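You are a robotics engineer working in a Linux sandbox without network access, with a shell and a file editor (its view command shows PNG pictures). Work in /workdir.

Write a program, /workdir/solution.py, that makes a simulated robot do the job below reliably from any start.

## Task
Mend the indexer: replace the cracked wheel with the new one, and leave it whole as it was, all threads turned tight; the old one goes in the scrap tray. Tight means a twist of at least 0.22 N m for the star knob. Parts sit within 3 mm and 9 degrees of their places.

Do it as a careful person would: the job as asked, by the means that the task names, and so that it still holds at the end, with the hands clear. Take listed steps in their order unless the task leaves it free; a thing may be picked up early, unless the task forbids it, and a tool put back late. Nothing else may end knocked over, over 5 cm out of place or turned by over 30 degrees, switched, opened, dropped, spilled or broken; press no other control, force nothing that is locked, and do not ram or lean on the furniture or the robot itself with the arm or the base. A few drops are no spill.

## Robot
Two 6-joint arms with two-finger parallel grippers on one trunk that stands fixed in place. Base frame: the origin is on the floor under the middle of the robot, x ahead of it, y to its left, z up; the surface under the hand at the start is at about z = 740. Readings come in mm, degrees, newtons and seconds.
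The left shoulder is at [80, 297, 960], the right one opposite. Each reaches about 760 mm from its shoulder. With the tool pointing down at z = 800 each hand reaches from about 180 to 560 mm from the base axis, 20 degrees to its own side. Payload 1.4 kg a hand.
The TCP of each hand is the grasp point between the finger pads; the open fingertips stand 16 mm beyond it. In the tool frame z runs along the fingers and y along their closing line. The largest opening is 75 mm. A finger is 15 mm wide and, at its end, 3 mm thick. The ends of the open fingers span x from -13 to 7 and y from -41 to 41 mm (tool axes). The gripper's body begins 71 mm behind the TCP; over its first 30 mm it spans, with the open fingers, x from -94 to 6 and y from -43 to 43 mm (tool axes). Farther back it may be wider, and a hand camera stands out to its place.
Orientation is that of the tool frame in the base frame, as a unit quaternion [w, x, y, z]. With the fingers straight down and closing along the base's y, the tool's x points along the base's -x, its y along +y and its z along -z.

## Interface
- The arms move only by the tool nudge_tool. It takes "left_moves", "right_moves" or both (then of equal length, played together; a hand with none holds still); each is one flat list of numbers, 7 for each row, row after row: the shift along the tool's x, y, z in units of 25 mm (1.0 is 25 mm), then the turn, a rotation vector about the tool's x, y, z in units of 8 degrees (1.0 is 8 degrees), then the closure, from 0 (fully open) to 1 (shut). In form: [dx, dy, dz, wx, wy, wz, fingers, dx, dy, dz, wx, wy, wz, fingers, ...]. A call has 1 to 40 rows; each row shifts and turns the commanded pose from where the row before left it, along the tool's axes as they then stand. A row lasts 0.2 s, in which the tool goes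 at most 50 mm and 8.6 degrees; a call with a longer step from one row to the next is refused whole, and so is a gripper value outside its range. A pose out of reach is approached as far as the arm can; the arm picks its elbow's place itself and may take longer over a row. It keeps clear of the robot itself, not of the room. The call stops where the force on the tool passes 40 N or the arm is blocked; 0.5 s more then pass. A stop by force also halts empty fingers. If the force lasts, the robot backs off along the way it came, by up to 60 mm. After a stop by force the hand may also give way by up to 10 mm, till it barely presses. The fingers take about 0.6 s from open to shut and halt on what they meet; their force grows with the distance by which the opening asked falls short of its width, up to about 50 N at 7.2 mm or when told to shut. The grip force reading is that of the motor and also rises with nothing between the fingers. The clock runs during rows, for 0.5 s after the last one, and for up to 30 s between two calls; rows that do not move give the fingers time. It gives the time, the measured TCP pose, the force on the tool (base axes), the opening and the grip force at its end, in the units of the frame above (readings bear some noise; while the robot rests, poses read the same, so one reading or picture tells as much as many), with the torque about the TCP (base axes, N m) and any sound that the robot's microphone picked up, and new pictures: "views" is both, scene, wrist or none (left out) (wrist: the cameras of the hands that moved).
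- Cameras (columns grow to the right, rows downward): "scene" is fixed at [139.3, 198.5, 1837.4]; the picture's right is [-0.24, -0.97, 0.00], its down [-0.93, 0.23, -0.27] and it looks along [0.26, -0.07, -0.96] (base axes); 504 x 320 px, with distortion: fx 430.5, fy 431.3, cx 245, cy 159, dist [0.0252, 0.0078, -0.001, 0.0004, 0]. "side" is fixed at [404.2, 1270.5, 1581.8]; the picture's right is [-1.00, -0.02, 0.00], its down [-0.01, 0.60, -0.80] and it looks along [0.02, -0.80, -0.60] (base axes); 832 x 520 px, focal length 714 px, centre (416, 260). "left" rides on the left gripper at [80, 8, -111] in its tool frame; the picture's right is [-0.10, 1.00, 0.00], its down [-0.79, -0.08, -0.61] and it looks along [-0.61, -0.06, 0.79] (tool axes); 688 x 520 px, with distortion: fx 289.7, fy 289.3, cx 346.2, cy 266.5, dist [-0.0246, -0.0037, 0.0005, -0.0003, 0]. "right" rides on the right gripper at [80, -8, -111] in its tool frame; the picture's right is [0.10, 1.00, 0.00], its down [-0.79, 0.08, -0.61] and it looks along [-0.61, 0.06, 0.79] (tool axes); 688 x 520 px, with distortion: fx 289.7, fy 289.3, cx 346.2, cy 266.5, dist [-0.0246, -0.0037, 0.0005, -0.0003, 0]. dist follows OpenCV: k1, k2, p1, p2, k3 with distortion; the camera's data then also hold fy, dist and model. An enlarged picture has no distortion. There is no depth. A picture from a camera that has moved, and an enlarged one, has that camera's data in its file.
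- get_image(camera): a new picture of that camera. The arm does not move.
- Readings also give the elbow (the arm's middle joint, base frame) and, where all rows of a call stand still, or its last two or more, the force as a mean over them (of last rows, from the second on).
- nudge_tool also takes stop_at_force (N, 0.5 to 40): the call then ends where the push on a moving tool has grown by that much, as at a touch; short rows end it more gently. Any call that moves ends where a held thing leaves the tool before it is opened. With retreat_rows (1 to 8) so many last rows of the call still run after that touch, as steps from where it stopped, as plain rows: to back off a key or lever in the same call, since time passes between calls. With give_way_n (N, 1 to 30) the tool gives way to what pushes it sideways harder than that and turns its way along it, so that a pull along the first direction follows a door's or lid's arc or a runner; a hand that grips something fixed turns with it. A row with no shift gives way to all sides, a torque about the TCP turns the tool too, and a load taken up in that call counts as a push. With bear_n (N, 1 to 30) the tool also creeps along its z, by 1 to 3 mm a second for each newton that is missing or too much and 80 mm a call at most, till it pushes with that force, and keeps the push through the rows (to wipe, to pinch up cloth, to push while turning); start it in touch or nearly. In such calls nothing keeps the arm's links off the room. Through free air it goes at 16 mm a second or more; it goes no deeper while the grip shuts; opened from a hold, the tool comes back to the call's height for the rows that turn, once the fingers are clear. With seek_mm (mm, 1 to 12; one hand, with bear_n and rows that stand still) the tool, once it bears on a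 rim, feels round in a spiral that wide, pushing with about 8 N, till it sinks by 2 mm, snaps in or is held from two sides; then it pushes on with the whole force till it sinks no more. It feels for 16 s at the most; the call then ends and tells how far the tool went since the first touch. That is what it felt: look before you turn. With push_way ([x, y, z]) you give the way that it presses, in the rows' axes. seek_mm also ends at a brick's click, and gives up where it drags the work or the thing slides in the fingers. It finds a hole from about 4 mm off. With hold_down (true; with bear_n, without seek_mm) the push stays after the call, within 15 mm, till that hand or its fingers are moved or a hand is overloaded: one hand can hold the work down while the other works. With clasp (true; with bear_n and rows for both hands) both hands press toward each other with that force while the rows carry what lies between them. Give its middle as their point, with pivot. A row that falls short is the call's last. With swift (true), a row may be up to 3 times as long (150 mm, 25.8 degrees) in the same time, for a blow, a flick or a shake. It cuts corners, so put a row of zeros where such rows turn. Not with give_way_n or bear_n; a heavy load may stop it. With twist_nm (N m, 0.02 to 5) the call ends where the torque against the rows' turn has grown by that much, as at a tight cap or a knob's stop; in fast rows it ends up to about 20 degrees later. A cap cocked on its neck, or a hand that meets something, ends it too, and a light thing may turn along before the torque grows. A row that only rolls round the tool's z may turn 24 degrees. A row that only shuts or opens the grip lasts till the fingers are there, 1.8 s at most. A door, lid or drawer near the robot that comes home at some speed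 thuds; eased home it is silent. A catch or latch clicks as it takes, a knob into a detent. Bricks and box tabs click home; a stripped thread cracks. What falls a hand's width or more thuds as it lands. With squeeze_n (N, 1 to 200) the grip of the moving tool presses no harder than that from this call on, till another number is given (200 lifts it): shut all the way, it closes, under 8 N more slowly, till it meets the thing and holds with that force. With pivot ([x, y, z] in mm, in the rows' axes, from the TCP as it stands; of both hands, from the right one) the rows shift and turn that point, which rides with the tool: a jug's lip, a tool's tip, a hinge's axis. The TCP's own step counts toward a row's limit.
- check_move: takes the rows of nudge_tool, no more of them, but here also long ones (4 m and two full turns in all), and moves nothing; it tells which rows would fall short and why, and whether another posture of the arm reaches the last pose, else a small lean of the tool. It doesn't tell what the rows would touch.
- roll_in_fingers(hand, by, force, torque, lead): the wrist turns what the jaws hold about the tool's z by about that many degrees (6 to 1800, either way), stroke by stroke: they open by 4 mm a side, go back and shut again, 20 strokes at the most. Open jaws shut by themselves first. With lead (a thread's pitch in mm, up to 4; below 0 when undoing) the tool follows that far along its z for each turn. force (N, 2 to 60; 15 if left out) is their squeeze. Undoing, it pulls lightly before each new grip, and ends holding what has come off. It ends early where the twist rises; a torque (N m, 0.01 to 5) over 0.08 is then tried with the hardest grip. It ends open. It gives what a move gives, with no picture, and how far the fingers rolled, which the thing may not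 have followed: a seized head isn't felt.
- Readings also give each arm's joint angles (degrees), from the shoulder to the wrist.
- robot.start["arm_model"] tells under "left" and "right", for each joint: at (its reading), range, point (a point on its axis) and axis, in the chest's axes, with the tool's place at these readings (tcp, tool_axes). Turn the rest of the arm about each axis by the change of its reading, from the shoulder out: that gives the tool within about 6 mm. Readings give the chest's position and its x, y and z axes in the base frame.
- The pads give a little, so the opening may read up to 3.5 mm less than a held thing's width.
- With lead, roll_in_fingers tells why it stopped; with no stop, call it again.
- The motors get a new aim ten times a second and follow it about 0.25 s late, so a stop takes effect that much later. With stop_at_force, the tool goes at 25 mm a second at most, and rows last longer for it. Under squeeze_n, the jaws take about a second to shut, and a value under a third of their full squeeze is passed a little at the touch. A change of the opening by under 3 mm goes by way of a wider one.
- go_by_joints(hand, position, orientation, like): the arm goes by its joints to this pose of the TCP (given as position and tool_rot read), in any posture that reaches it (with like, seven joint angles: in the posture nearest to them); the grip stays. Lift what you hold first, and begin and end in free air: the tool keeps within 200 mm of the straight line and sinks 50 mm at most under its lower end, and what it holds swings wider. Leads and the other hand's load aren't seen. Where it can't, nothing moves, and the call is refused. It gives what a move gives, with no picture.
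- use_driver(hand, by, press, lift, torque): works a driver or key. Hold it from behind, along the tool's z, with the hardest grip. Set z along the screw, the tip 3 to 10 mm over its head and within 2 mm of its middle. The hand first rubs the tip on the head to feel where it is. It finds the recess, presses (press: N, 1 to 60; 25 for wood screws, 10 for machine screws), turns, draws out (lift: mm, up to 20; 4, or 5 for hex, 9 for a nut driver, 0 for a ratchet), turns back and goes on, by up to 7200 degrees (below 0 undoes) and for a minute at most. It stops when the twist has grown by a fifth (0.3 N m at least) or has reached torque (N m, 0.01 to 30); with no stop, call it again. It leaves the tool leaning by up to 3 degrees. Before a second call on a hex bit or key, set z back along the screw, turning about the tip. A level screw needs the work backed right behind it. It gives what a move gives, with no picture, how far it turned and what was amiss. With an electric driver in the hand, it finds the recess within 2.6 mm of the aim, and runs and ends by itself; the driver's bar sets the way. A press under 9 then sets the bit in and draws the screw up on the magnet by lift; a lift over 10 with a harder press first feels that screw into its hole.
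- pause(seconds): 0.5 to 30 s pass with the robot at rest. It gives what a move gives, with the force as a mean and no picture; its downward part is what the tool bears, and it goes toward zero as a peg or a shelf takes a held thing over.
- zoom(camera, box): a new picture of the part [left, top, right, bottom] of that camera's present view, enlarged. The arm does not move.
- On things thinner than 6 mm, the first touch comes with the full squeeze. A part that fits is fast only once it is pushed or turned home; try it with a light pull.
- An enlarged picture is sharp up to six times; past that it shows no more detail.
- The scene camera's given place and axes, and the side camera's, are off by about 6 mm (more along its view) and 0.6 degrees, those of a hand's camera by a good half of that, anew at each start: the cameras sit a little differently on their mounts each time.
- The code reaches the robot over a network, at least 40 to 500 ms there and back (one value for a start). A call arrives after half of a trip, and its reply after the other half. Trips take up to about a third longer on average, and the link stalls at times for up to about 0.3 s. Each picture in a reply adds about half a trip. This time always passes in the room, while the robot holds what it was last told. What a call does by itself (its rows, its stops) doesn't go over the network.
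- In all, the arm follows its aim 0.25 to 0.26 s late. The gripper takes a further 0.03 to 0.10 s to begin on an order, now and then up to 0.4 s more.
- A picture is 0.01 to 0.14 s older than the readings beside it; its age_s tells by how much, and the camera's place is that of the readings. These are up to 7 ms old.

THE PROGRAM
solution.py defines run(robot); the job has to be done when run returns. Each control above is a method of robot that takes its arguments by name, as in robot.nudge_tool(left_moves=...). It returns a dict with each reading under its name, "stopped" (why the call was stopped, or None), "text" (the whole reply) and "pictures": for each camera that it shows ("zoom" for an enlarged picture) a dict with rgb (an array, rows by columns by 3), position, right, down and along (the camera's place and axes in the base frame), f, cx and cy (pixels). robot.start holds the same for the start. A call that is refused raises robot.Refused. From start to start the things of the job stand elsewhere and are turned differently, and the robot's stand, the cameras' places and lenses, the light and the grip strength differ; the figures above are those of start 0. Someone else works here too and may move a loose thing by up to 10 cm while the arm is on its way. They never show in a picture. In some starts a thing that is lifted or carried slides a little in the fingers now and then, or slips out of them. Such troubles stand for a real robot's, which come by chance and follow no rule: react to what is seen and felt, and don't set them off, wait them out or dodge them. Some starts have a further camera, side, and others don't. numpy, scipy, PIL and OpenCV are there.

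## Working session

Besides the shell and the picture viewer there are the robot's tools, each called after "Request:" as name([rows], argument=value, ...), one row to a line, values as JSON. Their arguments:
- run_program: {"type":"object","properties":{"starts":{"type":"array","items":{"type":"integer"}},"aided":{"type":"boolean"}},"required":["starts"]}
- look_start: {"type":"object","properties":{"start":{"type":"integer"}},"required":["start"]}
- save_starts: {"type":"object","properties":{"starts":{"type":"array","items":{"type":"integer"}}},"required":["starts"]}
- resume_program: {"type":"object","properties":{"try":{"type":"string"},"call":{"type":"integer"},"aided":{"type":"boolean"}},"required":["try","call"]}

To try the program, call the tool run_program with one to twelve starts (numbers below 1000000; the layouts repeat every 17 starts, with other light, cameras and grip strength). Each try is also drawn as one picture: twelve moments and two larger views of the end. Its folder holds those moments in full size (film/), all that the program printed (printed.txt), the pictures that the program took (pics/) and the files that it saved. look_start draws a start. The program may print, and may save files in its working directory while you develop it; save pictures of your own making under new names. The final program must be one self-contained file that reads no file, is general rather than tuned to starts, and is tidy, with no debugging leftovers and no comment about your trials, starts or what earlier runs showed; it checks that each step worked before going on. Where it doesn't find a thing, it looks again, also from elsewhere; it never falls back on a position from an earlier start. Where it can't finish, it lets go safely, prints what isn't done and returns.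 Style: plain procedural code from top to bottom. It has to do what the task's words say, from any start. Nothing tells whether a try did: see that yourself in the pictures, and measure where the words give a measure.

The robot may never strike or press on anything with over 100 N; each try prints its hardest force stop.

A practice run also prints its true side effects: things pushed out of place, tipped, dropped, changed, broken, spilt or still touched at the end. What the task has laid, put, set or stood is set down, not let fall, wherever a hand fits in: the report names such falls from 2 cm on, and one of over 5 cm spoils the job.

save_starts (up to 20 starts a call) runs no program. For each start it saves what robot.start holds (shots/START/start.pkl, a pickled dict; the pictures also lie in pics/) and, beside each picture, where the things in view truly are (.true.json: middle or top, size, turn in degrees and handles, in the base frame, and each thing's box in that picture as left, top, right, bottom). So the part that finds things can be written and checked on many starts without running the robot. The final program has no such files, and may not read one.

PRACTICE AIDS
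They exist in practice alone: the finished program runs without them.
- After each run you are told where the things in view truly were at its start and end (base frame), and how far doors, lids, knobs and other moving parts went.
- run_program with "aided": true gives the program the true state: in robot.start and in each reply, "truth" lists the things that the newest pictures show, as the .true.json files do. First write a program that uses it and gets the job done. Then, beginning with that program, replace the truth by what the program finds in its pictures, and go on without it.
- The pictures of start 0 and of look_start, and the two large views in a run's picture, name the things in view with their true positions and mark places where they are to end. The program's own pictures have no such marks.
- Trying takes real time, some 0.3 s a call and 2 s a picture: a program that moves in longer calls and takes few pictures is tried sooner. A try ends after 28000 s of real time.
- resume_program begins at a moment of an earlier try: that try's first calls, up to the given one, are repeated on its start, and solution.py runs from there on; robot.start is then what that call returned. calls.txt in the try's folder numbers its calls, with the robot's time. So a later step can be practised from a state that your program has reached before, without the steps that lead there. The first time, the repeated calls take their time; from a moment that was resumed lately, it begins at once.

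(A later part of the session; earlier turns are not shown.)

```bash
cd /workdir && ls -la . src dev && cat src/a_head.py src/b_shapes.py
```

```text
.:
total 68
drwxr-xr-x  9 agent agent  4096 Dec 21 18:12 .
drwxr-xr-x 22 root  root   4096 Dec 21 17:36 ..
drwxr-xr-x  2 agent agent  4096 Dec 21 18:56 __pycache__
drwxr-xr-x  2 agent agent  4096 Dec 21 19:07 dev
drwxr-xr-x  2 agent agent  4096 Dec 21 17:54 pics
drwxr-xr-x 31 agent agent  4096 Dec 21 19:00 runs
drwxr-xr-x 19 agent agent  4096 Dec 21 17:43 shots
-rw-r--r--  1 agent agent 30202 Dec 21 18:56 solution.py
drwxr-xr-x  2 agent agent  4096 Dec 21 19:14 src
drwxr-xr-x  3 agent agent  4096 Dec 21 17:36 start0

dev:
total 96
drwxr-xr-x 2 agent agent 4096 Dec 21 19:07 .
drwxr-xr-x 9 agent agent 4096 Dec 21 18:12 ..
-rw-r--r-- 1 agent agent 2243 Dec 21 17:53 ba1.py
-rw-r--r-- 1 agent agent 1561 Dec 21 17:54 ba2.py
-rw-r--r-- 1 agent agent 1077 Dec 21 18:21 common.py
-rw-r--r-- 1 agent agent 2367 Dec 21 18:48 dims.py
-rw-r--r-- 1 agent agent  704 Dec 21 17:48 e1.py
-rw-r--r-- 1 agent agent 1635 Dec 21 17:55 e2.py
-rw-r--r-- 1 agent agent  797 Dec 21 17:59 e3.py
-rw-r--r-- 1 agent agent 1749 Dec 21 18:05 e4.py
-rw-r--r-- 1 agent agent 2061 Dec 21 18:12 e5.py
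-rw-r--r-- 1 agent agent 1657 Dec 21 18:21 e6.py
-rw-r--r-- 1 agent agent 3644 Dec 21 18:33 e7.py
-rw-r--r-- 1 agent agent  837 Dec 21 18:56 e8.py
-rw-r--r-- 1 agent agent 4225 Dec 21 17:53 edge0.py
-rw-r--r-- 1 agent agent 1937 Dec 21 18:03 fing1.py
-rw-r--r-- 1 agent agent 3631 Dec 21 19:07 hooks.py
-rw-r--r-- 1 agent agent 3343 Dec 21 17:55 lib0.py
-rwxr-xr-x 1 agent agent  111 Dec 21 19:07 mk.sh
-rw-r--r-- 1 agent agent  419 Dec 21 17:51 mont.py
-rw-r--r-- 1 agent agent 1636 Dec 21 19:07 off.py
-rw-r--r-- 1 agent agent  900 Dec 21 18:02 plot.py
-rw-r--r-- 1 agent agent 1704 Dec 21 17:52 vis0.py

src:
total 84
drwxr-xr-x 2 agent agent  4096 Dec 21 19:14 .
drwxr-xr-x 9 agent agent  4096 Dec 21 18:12 ..
-rw-r--r-- 1 agent agent  2178 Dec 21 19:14 a_head.py
-rw-r--r-- 1 agent agent  4640 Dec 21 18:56 b_shapes.py
-rw-r--r-- 1 agent agent  9269 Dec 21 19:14 c_arm.py
-rw-r--r-- 1 agent agent 12296 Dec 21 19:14 d_fit.py
-rw-r--r-- 1 agent agent  4346 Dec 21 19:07 e_find.py
-rw-r--r-- 1 agent agent 11149 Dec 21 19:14 f_bench.py
-rw-r--r-- 1 agent agent 11774 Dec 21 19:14 g_handle.py
-rw-r--r-- 1 agent agent  2373 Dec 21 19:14 h_job.py
"""Mend the indexer: take the stack off the shaft, scrap the cracked wheel, build it up again.

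Lengths are in mm and angles in degrees. A pose is a 4 x 4 matrix. A part's origin is the
middle of its underside. The arms read some degrees wrong, so every look through a hand's
camera fits edge models of the things in view and corrects that arm's calibration too.
"""
from types import SimpleNamespace as Record

import cv2
import numpy as np
from numpy.linalg import inv, norm
from scipy.spatial.transform import Rotation

TABLE = 740.0


class Trouble(Exception):
    """A step did not work."""


# ---------------------------------------------------------------- poses

def frame(place=(0, 0, 0), turn=(0, 0, 0)):
    pose = np.eye(4)
    pose[:3, :3] = cv2.Rodrigues(np.radians(np.array(turn, float)))[0]
    pose[:3, 3] = place
    return pose


def upright(x, y, z, yaw=0.0):
    return frame((x, y, z), (0, 0, yaw))


def raised(pose, height):
    return frame((0, 0, height)) @ pose


def turn_of(matrix):
    return Rotation.from_matrix(matrix[:3, :3]).as_rotvec(degrees=True)


def yaw_of(pose):
    return np.degrees(np.arctan2(pose[1, 0], pose[0, 0]))


def tilt_of(pose):
    return np.degrees(np.arccos(np.clip(pose[2, 2], -1, 1)))


def heading(yaw):
    return np.array([np.cos(np.radians(yaw)), np.sin(np.radians(yaw))])


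def wrap(angle, period=360.0):
    return (angle + period / 2) % period - period / 2


def carry(pose, points):
    return np.asarray(points, float) @ pose[:3, :3].T + pose[:3, 3]


def difference(goal, pose):
    """Shift and turn from pose to goal, in base axes."""
    return np.r_[goal[:3, 3] - pose[:3, 3], turn_of(goal[:3, :3] @ pose[:3, :3].T)]


def displaced(pose, change):
    moved = frame(turn=change[3:]) @ pose
    moved[:3, 3] = pose[:3, 3] + change[:3]
    return moved


def pointing_down(place, yaw, lean=0.0):
    """Tool pose whose camera looks toward yaw, the fingers leaning that way by lean."""
    return frame(place, (0, 0, yaw)) @ frame(turn=(0, 180 - lean, 0))


def facing(tool):
    return np.degrees(np.arctan2(-tool[1, 0], -tool[0, 0]))


def levelled(pose):
    return upright(*pose[:3, 3], yaw_of(pose))


# ---------------------------------------------------------------- shapes

def arc(radius, start=0.0, end=360.0, count=36, centre=(0, 0)):
    angle = np.radians(np.linspace(start, end, count, endpoint=False))
    return radius * np.c_[np.cos(angle), np.sin(angle)] + centre


def polyline(corners, spacing):
    corners = np.array(corners, float)
    return np.vstack([np.linspace(a, b, max(2, round(norm(b - a) / spacing)), endpoint=False)
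                      for a, b in zip(corners, corners[1:])])


def rectangle(width, depth, centre=(0, 0), spacing=8.0):
    corners = np.array([[1, -1], [1, 1], [-1, 1], [-1, -1], [1, -1]]) * [width / 2, depth / 2]
    return polyline(corners + centre, spacing)


def fourfold(quarter):
    return np.vstack([quarter @ upright(0, 0, 0, 90 * k)[:2, :2].T for k in range(4)])


def edges_of(outline, *heights):
    """Edge samples [x, y, z, direction] along a closed outline at each height."""
    ahead = np.roll(outline, -1, 0)
    along = (ahead - outline) / norm(ahead - outline, axis=1, keepdims=True)
    ones = np.ones(len(outline))
    return np.vstack([np.c_[(outline + ahead) / 2, z * ones, along, 0 * ones] for z in heights])


def edge_between(a, b, count):
    a, b = np.array(a, float), np.array(b, float)
    share = (np.arange(count)[:, None] + 0.5) / count
    return np.c_[a + (b - a) * share, np.tile((b - a) / norm(b - a), (count, 1))]


def prism(outline, bottom, top, hole=None):
    """An upright solid that can hide edges, with its plan drawn at 4 cells a mm."""
    corner = outline.min(0) - 1
    plan = np.zeros(((outline.max(0) + 1 - corner) * 4).astype(int)[::-1], np.uint8)
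    for line, value in ((outline, 1), (hole, 0)):
        if line is not None:
            cv2.fillPoly(plan, [np.round((line - corner) * 4).astype(np.int32)], value)
    return Record(plan=cv2.erode(plan, np.ones((4, 4), np.uint8)), corner=corner,
                  bottom=bottom, top=top, outline=outline)


def shape_of(layers, hole, height, period, marks=()):
    """A part of layers (outline, bottom, top) with a hole; it looks the same every period degrees."""
    edges = [edges_of(*layer) for layer in layers] + [edges_of(hole, height), *marks]
    return Record(edges=np.vstack(edges), solids=[prism(*layer, hole) for layer in layers],
                  height=height, period=period, hole=hole,
                  radius=max(norm(layer[0], axis=1).max() for layer in layers))


def base_shape():
    plate, sensor, shaft = rectangle(189, 149), rectangle(23.8, 13.6, (0, 66), 4), rectangle(12, 12, spacing=3)
    corners = [(x, y) for x in (-1, 1) for y in (-1, 1)]
    edges = [edges_of(plate, 13), edges_of(sensor, 110), edges_of(shaft, 50, 106), edges_of(arc(3, count=12), 133)]
    edges += [edges_of(arc(4.4, count=10, centre=(83.1 * x, 63.7 * y)), 16) for x, y in corners]
    edges += [edge_between((6 * x, 6 * y, 52), (6 * x, 6 * y, 106), 12) for x, y in corners]
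    solids = [prism(plate, 0, 13), prism(rectangle(66, 66), 13, 44), prism(rectangle(56, 30, (58, 0)), 14, 44),
              prism(sensor, 98, 110), prism(arc(4, centre=(0, 66)), 13, 98),
              prism(shaft, 46, 106), prism(arc(4), 106, 132)]
    return Record(edges=np.vstack(edges), solids=solids, height=133.0, period=360.0, radius=121.0)


def finger_shape(gap):
    edges = []
    for side in (1, -1):
        for a, b, count in (((6.5, 2.6, 10.6), (6.5, 6.6, -11.4), 12), ((6.5, 8.2, -16.4), (6.5, 16.7, -36.4), 8),
                            ((6.5, 0.4, 12.9), (6.5, 1.4, 12.9), 4), ((-10.6, 0, 9.6), (-28.6, 0, -16.4), 12)):
            ends = (np.array([a, b]) + [0, gap / 2, 0]) * [1, side, 1]
            edges.append(edge_between(*ends, count))
    return Record(edges=np.vstack(edges), solids=[])


WHEEL_OUTLINE = fourfold(np.vstack([arc(19.5, 279.8, 80.2, 14, (45, 0)), arc(52, 21.7, 68.3, 10)]))
CAM_OUTLINE = fourfold(np.vstack([polyline([(13.2, -7), (24.1, -6.4), (24.1, 6.4), (13.2, 7)], 3),
                                  arc(14.95, 28, 62, 3)]))
KNOB_OUTLINE = arc(1, count=48) * (19.85 + 1.2 * np.cos(np.radians(np.arange(48) * 45)))[:, None]

BASE = base_shape()
WHEEL = shape_of([(WHEEL_OUTLINE, 0, 7.3), (arc(16.9), 7.3, 18.3)], rectangle(12.7, 12.7, spacing=3), 19, 90)
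SPACER = shape_of([(arc(14.5), 0.2, 11.4)], arc(9.9, count=24), 12, 0)
CAM = shape_of([(CAM_OUTLINE, 0, 9.6)], rectangle(13.1, 13.1, spacing=3), 10, 90)
WASHER = shape_of([(arc(16), 0.2, 7.3)], arc(5.5, count=18), 8, 0)
KNOB = shape_of([(KNOB_OUTLINE, 4.6, 17.6)], arc(4.9, count=18), 19, 60, [edges_of(arc(8.6, count=24), 19)])
TRAY = shape_of([(rectangle(170, 170), 0, 28)], rectangle(161, 161), 28, 90)
```

```bash
cd /workdir && cat src/c_arm.py src/d_fit.py
```

```text
# ---------------------------------------------------------------- arms

REAL_JOINTS = [0, 1, 3, 4, 5, 6]
JOINT_FRICTION = np.array([0.3, 1.15, 0.7, 0.45, 0.55, 0.6])
JOINT_RESOLUTION = np.array([0.08, 0.15, 0.12, 0.12, 0.12, 0.25])
CAMERA_MOUNTS = {"left": frame((80.3, 8.1, -111), (-28.45, -31.39, 91.75)),
                 "right": frame((80.3, -8.0, -111.2), (-30.55, -27.74, 81.09))}
# A calibration is: six joint offsets, a shift of the stand, shift and turn of the camera's mount.
CALIBRATION_SPREAD = np.array([1, 1.5, 1.5, 2.5, 2.5, 2.5, 2, 2, 2, 3, 3, 4, 0.4, 0.4, 0.4])
FULL_GAP = 75.0


def make_hand(robot, name):
    model, chest = robot.start["arm_model"][name], np.array(robot.start["chest position"])
    hand = Record(robot=robot, name=name, closure=0.0, load=None, hue=None, friction=JOINT_FRICTION.copy(),
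                  zero=np.array(model["at"])[REAL_JOINTS], limits=np.array(model["range"])[REAL_JOINTS],
                  points=np.array(model["point"])[REAL_JOINTS] + chest, axes=np.array(model["axis"])[REAL_JOINTS],
                  home=frame(model["tcp"] + chest, turn_of(np.array(model["tool_axes"]).T)),
                  calibration=np.zeros(15), doubt=np.diag(CALIBRATION_SPREAD ** 2))
    hand.joints = hand.zero
    take_reading(hand, robot.start)
    hand.aim = hand.joints
    return hand


def forward(hand, joints):
    """Tool pose of the arm model, and how it changes with each joint."""
    pose, axes, points = np.eye(4), [], []
    for axis, point, angle in zip(hand.axes, hand.points, joints - hand.zero):
        axes.append(pose[:3, :3] @ axis)
        points.append(carry(pose, point))
        swing = frame(turn=axis * angle)
        swing[:3, 3] = point - swing[:3, :3] @ point
        pose = pose @ swing
    pose = pose @ hand.home
    return pose, np.c_[np.radians(np.cross(axes, pose[:3, 3] - points)), axes].T


def inverse(hand, goal, joints):
    """Joints of the arm model for a tool pose, and whether they reach it."""
    for _ in range(40):
        pose, jacobian = forward(hand, joints)
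        miss = difference(goal, pose)
        if norm(miss) < 0.005:
            return joints, True
        step = np.linalg.solve(jacobian.T @ jacobian + 1e-4 * np.eye(6), jacobian.T @ miss)
        joints = joints + step * min(1, 20 / abs(step).max())
    return joints, False


def tool_pose(hand, calibration=None):
    """Where the tool truly is."""
    calibration = hand.calibration if calibration is None else calibration
    return frame(calibration[6:9]) @ forward(hand, hand.joints + calibration[:6])[0]


def mount_pose(hand, calibration=None):
    calibration = hand.calibration if calibration is None else calibration
    return displaced(CAMERA_MOUNTS[hand.name], calibration[9:])


def camera_pose(hand):
    return tool_pose(hand) @ mount_pose(hand)


def bearing_of(hand, place):
    return np.degrees(np.arctan2(place[1] - hand.points[0, 1], place[0] - hand.points[0, 0]))


def joints_for(hand, goal, near=None):
    """Joint readings that put the tool truly at goal, or None if it is out of reach."""
    if near is None:
        bearing = bearing_of(hand, goal[:2, 3])
        roll = wrap(facing(goal) - bearing)
        near = np.array([bearing * hand.axes[0, 2], 30, 90, 55, 90, roll * hand.axes[5, 2]])
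    offsets = hand.calibration[:6]
    joints, reached = inverse(hand, frame(-hand.calibration[6:9]) @ goal, near + offsets)
    joints = joints - offsets
    return joints if reached and joint_room(hand, joints) > 0 else None


def joint_room(hand, joints):
    """Degrees left to the nearest joint limit; a stretched elbow counts as a limit."""
    return min((joints - hand.limits[:, 0] - 1).min(), (hand.limits[:, 1] - 1 - joints).min(), (joints[2] - 14) / 3)


def room_at(hand, goal):
    joints = joints_for(hand, goal)
    return -1.0 if joints is None else joint_room(hand, joints)


def within_reach(hand, goal):
    """The goal, drawn toward the arm's stand as far as is needed to reach it."""
    inward = hand.points[0, :2] - goal[:2, 3]
    for back in range(0, 300, 10):
        pose = frame((*inward * back / norm(inward), 0)) @ goal
        if room_at(hand, pose) > 1:
            return pose
    raise Trouble(f"the {hand.name} hand cannot get near {goal[:3, 3].round()}")


def take_reading(hand, reply):
    w, x, y, z = reply[hand.name + "_tool_rot"]
    pose = frame(reply[hand.name + "_position"], Rotation.from_quat([x, y, z, w]).as_rotvec(degrees=True))
    joints = inverse(hand, pose, np.array(reply[hand.name + "_joint angles"])[REAL_JOINTS])[0]
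    swing = min(abs(joints - hand.joints).max(), 40)
    drift = np.r_[np.full(6, 0.03 + 0.005 * swing), np.full(3, 0.15 + 0.02 * swing), np.zeros(6)]
    hand.doubt = hand.doubt + np.diag(drift ** 2)
    hand.joints, hand.gap, hand.reply = joints, reply[hand.name + "_finger_gap"], reply
    return reply


def send(hand, aims, **options):
    """Command a list of joint aims, one row each, and return the last reply."""
    rows, pose, scale = [], forward(hand, hand.aim)[0], 3 if options.get("swift") else 1
    for aim in aims:
        start, change = pose, difference(forward(hand, aim)[0], pose)
        count = int(max(norm(change[:3]) / 48, norm(change[3:]) / 8.3) / scale) + 1
        for k in range(1, count + 1):
            ahead = displaced(start, change * k / count)
            step = inv(pose) @ ahead
            rows.append(np.round([*step[:3, 3] / 25, *turn_of(step) / 8, hand.closure], 5))
            pose = ahead
    for first in range(0, len(rows), 40):
        moves = {hand.name + "_moves": np.ravel(rows[first:first + 40]).tolist()}
        reply = take_reading(hand, hand.robot.nudge_tool(**moves, **options))
        hand.aim = hand.joints if reply["stopped"] else aims[-1]
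        if reply["stopped"]:
            break
    if hand.load and hand.gap < hand.load.width - 8:
        raise Trouble(f"the {disown(hand).name} slipped out of the {hand.name} hand")
    return reply


def disown(hand):
    """Note that the hand's load is no longer in it."""
    part, hand.load = hand.load, None
    part.pose, part.held = tool_pose(hand) @ part.pose, False
    return part


def follow(hand, path, free=True, **options):
    """Run along joint readings, leading each joint by its friction; in free air, learn from the miss."""
    aims, way, anchor, before = [], np.zeros(6), hand.joints, hand.joints
    for joints in [*path, path[-1]]:
        moving = abs(joints - anchor) > JOINT_RESOLUTION
        way, anchor = np.where(moving, np.sign(joints - anchor), way), np.where(moving, joints, anchor)
        aims.append(joints + way * hand.friction)
    reply = send(hand, aims, **options)
    if free and not reply["stopped"]:
        short = np.clip(path[-1] - hand.joints, -2, 2) * abs(way)
        hand.aim = hand.aim - np.where(abs(path[-1] - before) > 3, 0.7, 0.45) * short
        hand.friction = np.clip(hand.friction + 0.15 * way * short, 0.6 * JOINT_FRICTION, 1.6 * JOINT_FRICTION)
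    return reply


def eased(rows):
    """Shares of the way for about so many rows, with a soft start and end."""
    count = int(rows * 1.15) + 1
    shares = np.arange(1, count + 1) / count
    return np.minimum(shares - np.sin(2 * np.pi * shares) * min(0.1, 0.4 / count), 1)


def path_through(hand, goals, step=30.0, turn=7.0):
    """Joint readings along straight lines through tool poses."""
    poses = [tool_pose(hand), *goals]
    changes = [difference(b, a) for a, b in zip(poses, goals)]
    marks = np.cumsum([0] + [max(norm(c[:3]) / step, norm(c[3:]) / turn, 1e-6) for c in changes])
    path = [hand.joints]
    for at in marks[-1] * eased(marks[-1]):
        leg = min(np.searchsorted(marks, at), len(goals)) - 1
        pose = displaced(poses[leg], changes[leg] * (at - marks[leg]) / (marks[leg + 1] - marks[leg]))
        joints = joints_for(hand, pose, path[-1])
        if joints is None:
            raise Trouble(f"the {hand.name} hand cannot reach {pose[:3, 3].round()}")
        path.append(joints)
    return path[1:]


def move(hand, *goals, step=30.0, turn=7.0, free=True, **options):
    if turn > 8:
        options["swift"] = True
    return follow(hand, path_through(hand, goals, step, turn), free, **options)


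def travel(hand, goal):
    """Swing to goal by the joints, which arches the path; both ends must be above the things on the table."""
    end = joints_for(hand, goal)
    if end is None:
        raise Trouble(f"the {hand.name} hand cannot reach {goal[:3, 3].round()}")
    swing = end - hand.joints
    rows = max(norm(goal[:3, 3] - tool_pose(hand)[:3, 3]) / 30, abs(swing[5] - swing[0]) / 6.5, abs(swing).max() / 7)
    return follow(hand, [hand.joints + share * swing for share in eased(rows)])


def settle(hand, goal, across=1.0, upright_by=1.5, tries=6):
    """Correct the tool's pose in free air until it is close to goal."""
    for attempt in range(tries + 1):
        miss = difference(goal, tool_pose(hand))
        close = norm(miss[:2]) < across and abs(miss[2]) < upright_by and norm(miss[3:]) < 0.8
        if close or attempt == tries:
            return close
        move(hand, goal, step=8)


def set_gap(hand, gap, **options):
    hand.closure = float(np.clip(1 - gap / FULL_GAP, 0, 1))
    return send(hand, [hand.aim], **options)


# ---------------------------------------------------------------- fitting edge models to pictures

def project(picture, points):
    """Pixels of points given in the camera's frame."""
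    depth = np.maximum(points[..., 2], 1.0)
    x, y = points[..., 0] / depth, points[..., 1] / depth
    if picture.get("dist") is not None:
        k1, k2, p1, p2, k3 = picture["dist"]
        r2 = np.minimum(x * x + y * y, 3.0)
        gain = 1 + r2 * (k1 + r2 * (k2 + r2 * k3))
        x, y = x * gain + 2 * p1 * x * y + p2 * (r2 + 2 * x * x), y * gain + p1 * (r2 + 2 * y * y) + 2 * p2 * x * y
    return np.stack([picture["cx"] - 0.5 + picture["f"] * x,
                     picture["cy"] - 0.5 + picture.get("fy", picture["f"]) * y], -1)


def sample(image, pixels):
    pixels = pixels.astype(np.float32)
    return cv2.remap(image, pixels[..., 0], pixels[..., 1], cv2.INTER_LINEAR, borderMode=cv2.BORDER_REPLICATE)


def prepared(hand, picture):
    """The picture with smoothed tones, tints (log of red and blue to green, log brightness) and a hand mask."""
    picture = dict(picture)
    picture["tones"] = cv2.GaussianBlur(16 * np.sqrt(picture["rgb"].astype(np.float32)), (0, 0), 0.8)
    red, green, blue = np.moveaxis(np.log((picture["tones"] / 16) ** 2 + 8), -1, 0)
    picture["tints"] = np.dstack([red - green, blue - green, (red + green + blue) / 3])
    covered = np.zeros(picture["rgb"].shape[:2], np.uint8)
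    tip, knee, root = (-4, 3.5, 14), (-33, 8.5, -14), (-85, 29, -62)
    blocks = [[(x, y, z) for x in (-95, 10) for y in (-66, 66) for z in (-58, -100)]]
    for side in (1, -1):
        for levels in ((tip, knee), (knee, root)):
            blocks.append([(x, side * (hand.gap / 2 + y), z) for back, thick, z in levels
                           for x in (back, 7.5) for y in (-1, thick)])
    for block in blocks:
        corners = project(picture, carry(inv(mount_pose(hand)), block))
        cv2.fillConvexPoly(covered, cv2.convexHull(np.clip(corners, -9999, 9999).astype(np.int32)), 1)
    picture["covered"] = covered
    return picture


def photograph(hand):
    return prepared(hand, hand.robot.get_image(camera=hand.name)["pictures"][hand.name])


def enlarge(hand, points):
    """An enlarged picture that holds these points."""
    whole = hand.robot.start["pictures"][hand.name]
    size = np.array(whole["rgb"].shape[1::-1], float)
    pixels = np.clip(project(whole, carry(inv(camera_pose(hand)), points)), 0, size)
    half = size / 2 * np.clip((np.ptp(pixels, axis=0) / size).max(), 0.2, 0.98)
    middle = np.clip((pixels.min(0) + pixels.max(0)) / 2, half + 0.5, size - half - 0.5)
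    reply = hand.robot.zoom(camera=hand.name, box=[*(middle - half).tolist(), *(middle + half).tolist()])
    return prepared(hand, reply["pictures"]["zoom"])


def hidden_by(solid, points, eye):
    rays = eye - points
    span = np.c_[solid.bottom + 0.4 - points[:, 2], solid.top - 0.4 - points[:, 2]] / (rays[:, 2:] + 1e-9)
    span = np.sort(np.clip(span, 0, 1), 1)
    along = span[:, :1] + np.diff(span) * np.linspace(0, 1, 10)
    cells = np.round((points[:, None, :2] + along[..., None] * rays[:, None, :2] - solid.corner) * 4)
    cells = np.clip(cells, 0, np.array(solid.plan.shape[::-1]) - 1).astype(int)
    return solid.plan[cells[..., 1], cells[..., 0]].any(1) & (span[:, 1] > span[:, 0])


def in_camera(hand, things, calibration=None):
    """Pose of each thing in the camera's frame; a held thing's own pose is in the tool's frame."""
    from_tool = inv(mount_pose(hand, calibration))
    from_base = from_tool @ inv(tool_pose(hand, calibration))
    return [(from_tool if thing.held else from_base) @ thing.pose for thing in things]


def visible_edges(picture, things, poses, index):
    """Edge samples of one thing that the picture should show."""
    edges = things[index].shape.edges
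    points = carry(poses[index], edges[:, :3])
    pixels = np.round(project(picture, points)).astype(int)
    height, width = picture["rgb"].shape[:2]
    shown = (points[:, 2] > 25) & (pixels > 4).all(1) & (pixels < [width - 5, height - 5]).all(1)
    if things[index].shape.solids:
        shown[shown] = picture["covered"][pixels[shown, 1], pixels[shown, 0]] == 0
        for thing, pose in zip(things, poses):
            back = inv(pose)
            for solid in thing.shape.solids:
                shown[shown] = ~hidden_by(solid, carry(back, points[shown]), back[:3, 3])
    return edges[shown]


def pixels_and_normals(picture, pose, edges):
    pixels = project(picture, carry(pose, edges[:, :3]))
    along = project(picture, carry(pose, edges[:, :3] + 0.1 * edges[:, 3:])) - pixels
    return pixels, along[..., ::-1] * [1, -1] / (norm(along, axis=-1, keepdims=True) + 1e-9)


def nearest_edge(picture, pixels, normals, reach):
    """Distance along each normal to the likeliest edge within reach, and that edge's contrast."""
    offsets = np.arange(-np.ceil(reach) - 1, np.ceil(reach) + 1.1, 0.5)
    line = pixels[:, None] + offsets[:, None] * normals[:, None]
    sideways = (normals[:, ::-1] * [1, -1])[:, None]
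    profile = sum(sample(picture["tones"], line + k * sideways) for k in (-2, 0, 2)) / 3
    slope = norm(profile[:, 2:] - profile[:, :-2], axis=2)
    left, middle, right, offsets = slope[:, :-2], slope[:, 1:-1], slope[:, 2:], offsets[2:-2]
    peaks = middle * ((middle >= left) & (middle > right))
    best = (np.arange(len(pixels)), np.argmax(np.sqrt(peaks) * np.exp(-0.85 * (offsets / reach) ** 2), 1))
    bend = np.minimum(left[best] - 2 * middle[best] + right[best], -1e-6)
    return offsets[best[1]] + np.clip(0.25 * (left[best] - right[best]) / bend, -0.5, 0.5), peaks[best]


def fit(hand, pictures, things, reaches=(3, 2, 1.2, 0.8)):
    """Adjust the hand's calibration and the things' poses, each within its spread, to the pictures.

    Each thing gets .match, the share of its visible edges that were found, and .seen, their number.
    """
    count = len(hand.calibration)
    first = [thing.pose for thing in things]
    spread = np.concatenate([thing.spread for thing in things]).astype(float)
    free = np.r_[np.ones(count, bool), spread > 0]
    prior = np.diag(np.r_[np.zeros(count), 1 / np.maximum(spread, 1e-3) ** 2])
    prior[:count, :count] = inv(hand.doubt)
    prior = prior[np.ix_(free, free)]
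    change = np.zeros(len(free))

    def poses_at(values):
        for k, thing in enumerate(things):
            own = values[count + 6 * k:][:6]
            thing.pose = first[k] @ frame(own[:3], own[3:])
        return in_camera(hand, things, hand.calibration + values[:count])

    for reach in reaches:
        nudged = [poses_at(change + 0.01 * unit) for unit in np.eye(len(free))[free]]
        poses = poses_at(change)
        misses, slopes, scales, owners, shown = [], [], [], [], np.zeros(len(things))
        for picture in pictures:
            for k, pose in enumerate(poses):
                edges = visible_edges(picture, things, poses, k)
                if len(edges) < 4:
                    continue
                per_mm = picture["f"] / carry(pose, edges[:, :3])[:, 2].mean()
                pixels, normals = pixels_and_normals(picture, pose, edges)
                miss, contrast = nearest_edge(picture, pixels, normals, max(2.5, reach * per_mm))
                slope = [((project(picture, carry(other[k], edges[:, :3])) - pixels) * normals).sum(1) / 0.01
                         for other in nudged]
                found = contrast > 2.5
                shown[k] += len(edges)
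                misses.append(miss[found])
                slopes.append(np.transpose(slope)[found])
                scales.append(np.full(found.sum(), 0.35 + 0.2 * reach * per_mm))
                owners.append(np.full(found.sum(), k))
        if not misses:
            break
        miss, slope, scale, owner = (np.concatenate(v) for v in (misses, slopes, scales, owners))
        step = np.zeros(free.sum())
        for widen in (3, 2, 1.4, 1, 1):
            weight = 1 / (1 + ((miss - slope @ step) / (widen * scale)) ** 2) ** 2 / (3 * scale) ** 2
            information = prior + slope.T @ (weight[:, None] * slope)
            step = np.linalg.solve(information, slope.T @ (weight * miss) - prior @ change[free])
        change[free] += step
    poses_at(change)
    for k, thing in enumerate(things):
        thing.seen = int((abs(miss - slope @ step) < 1.5 * scale)[owner == k].sum()) if misses else 0
        thing.match = thing.seen / max(shown[k], 1)
    if misses:
        hand.calibration = hand.calibration + change[:count]
        hand.doubt = inv(information)[:count, :count]


def edge_tensor(tones, blur):
    """Smoothed products xx, xy and yy of the slopes of the tones."""
    sigma = max(0.5 * blur, 0.3)
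    tones = cv2.GaussianBlur(tones, (0, 0), sigma)
    dx, dy = (cv2.Sobel(tones, cv2.CV_32F, *order) * (1 + sigma) / 8 for order in ((1, 0), (0, 1)))
    return cv2.GaussianBlur(np.dstack([(dx * dx).sum(2), (dx * dy).sum(2), (dy * dy).sum(2)]), (0, 0), sigma)


def edge_scores(picture, edges, poses, blur):
    """How well the edge samples lie on the picture's edges, for each of many poses in the camera."""
    tensor = edge_tensor(picture["tones"], blur)
    pixels, normals = (np.array(v) for v in zip(*[pixels_and_normals(picture, pose, edges) for pose in poses]))
    xx, xy, yy = np.moveaxis(sample(tensor, pixels), -1, 0)
    across = xx * normals[..., 0] ** 2 + 2 * xy * normals[..., 0] * normals[..., 1] + yy * normals[..., 1] ** 2
    sharp = np.sqrt(np.maximum(across, 0)) - np.sqrt(np.maximum(xx + yy - across, 0))
    return (sharp / (np.sqrt(xx + yy) + 4)).mean(1)


def grid(*axes):
    return np.stack(np.meshgrid(*axes), -1).reshape(-1, len(axes))


def spaced(span, step):
    return step * np.arange(-(span // step), span // step + 1)


def scan(hand, picture, things, changes, spacing):
    """Give the first thing the best of several trial changes: along the tool's axes if held, else its own."""
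    thing, poses = things[0], in_camera(hand, things)
    edges = visible_edges(picture, things, poses, 0)
    if len(edges) > 8:
        steps = [frame(change[:3], change[3:]) for change in changes]
        trials = [step @ thing.pose if thing.held else thing.pose @ step for step in steps]
        viewer = poses[0] @ inv(thing.pose)
        blur = 0.5 * spacing * picture["f"] / poses[0][2, 3]
        thing.pose = trials[np.argmax(edge_scores(picture, edges, [viewer @ trial for trial in trials], blur))]


def realign(hand, picture, things, span, spacing, rolls=(0,)):
    """Coarsely shift and roll the calibration so that the things that are not held line up with the picture."""
    poses, edges = in_camera(hand, things), []
    for k, thing in enumerate(things):
        if not thing.held:
            own = visible_edges(picture, things, poses, k)
            edges.append(np.c_[carry(thing.pose, own[:, :3]), own[:, 3:] @ thing.pose[:3, :3].T])
    edges = np.vstack(edges)
    if len(edges) > 20:
        trials = np.tile(hand.calibration, (len(rolls), 1))
        trials[:, 5] += rolls
        views = [inv(tool_pose(hand, trial) @ mount_pose(hand)) for trial in trials]
        shifts = grid(spaced(span, spacing), spaced(span, spacing), [0])
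        blur = 0.6 * spacing * picture["f"] / carry(views[0], edges[:, :3])[:, 2].mean()
        scores = edge_scores(picture, edges[::2], [view @ frame(-shift) for view in views for shift in shifts], blur)
        roll, shift = divmod(np.argmax(scores), len(shifts))
        hand.calibration = trials[roll]
        if norm(shifts[shift]) > spacing:
            hand.calibration[6:9] += shifts[shift]


def calibrate_camera(hand):
    """Find where the camera sits relative to the open fingers."""
    fingers = Record(shape=finger_shape(hand.gap), pose=np.eye(4), held=True, spread=np.zeros(6))
    corners = grid([6.5], [-62, 62], [32, -40])
    picture = enlarge(hand, carry(tool_pose(hand), corners))
    scan(hand, picture, [fingers], grid(spaced(6, 2), spaced(9, 1.5), spaced(14, 2), [0], [0], [0]), 1.5)
    before = hand.calibration.copy(), hand.doubt
    hand.calibration[9:12] -= fingers.pose[:3, 3]
    fingers.pose = np.eye(4)
    fit(hand, [picture], [fingers], (2, 1.5, 1, 0.6))
    if fingers.match < 0.8:
        hand.calibration, hand.doubt = before
    return fingers.match >= 0.8
```

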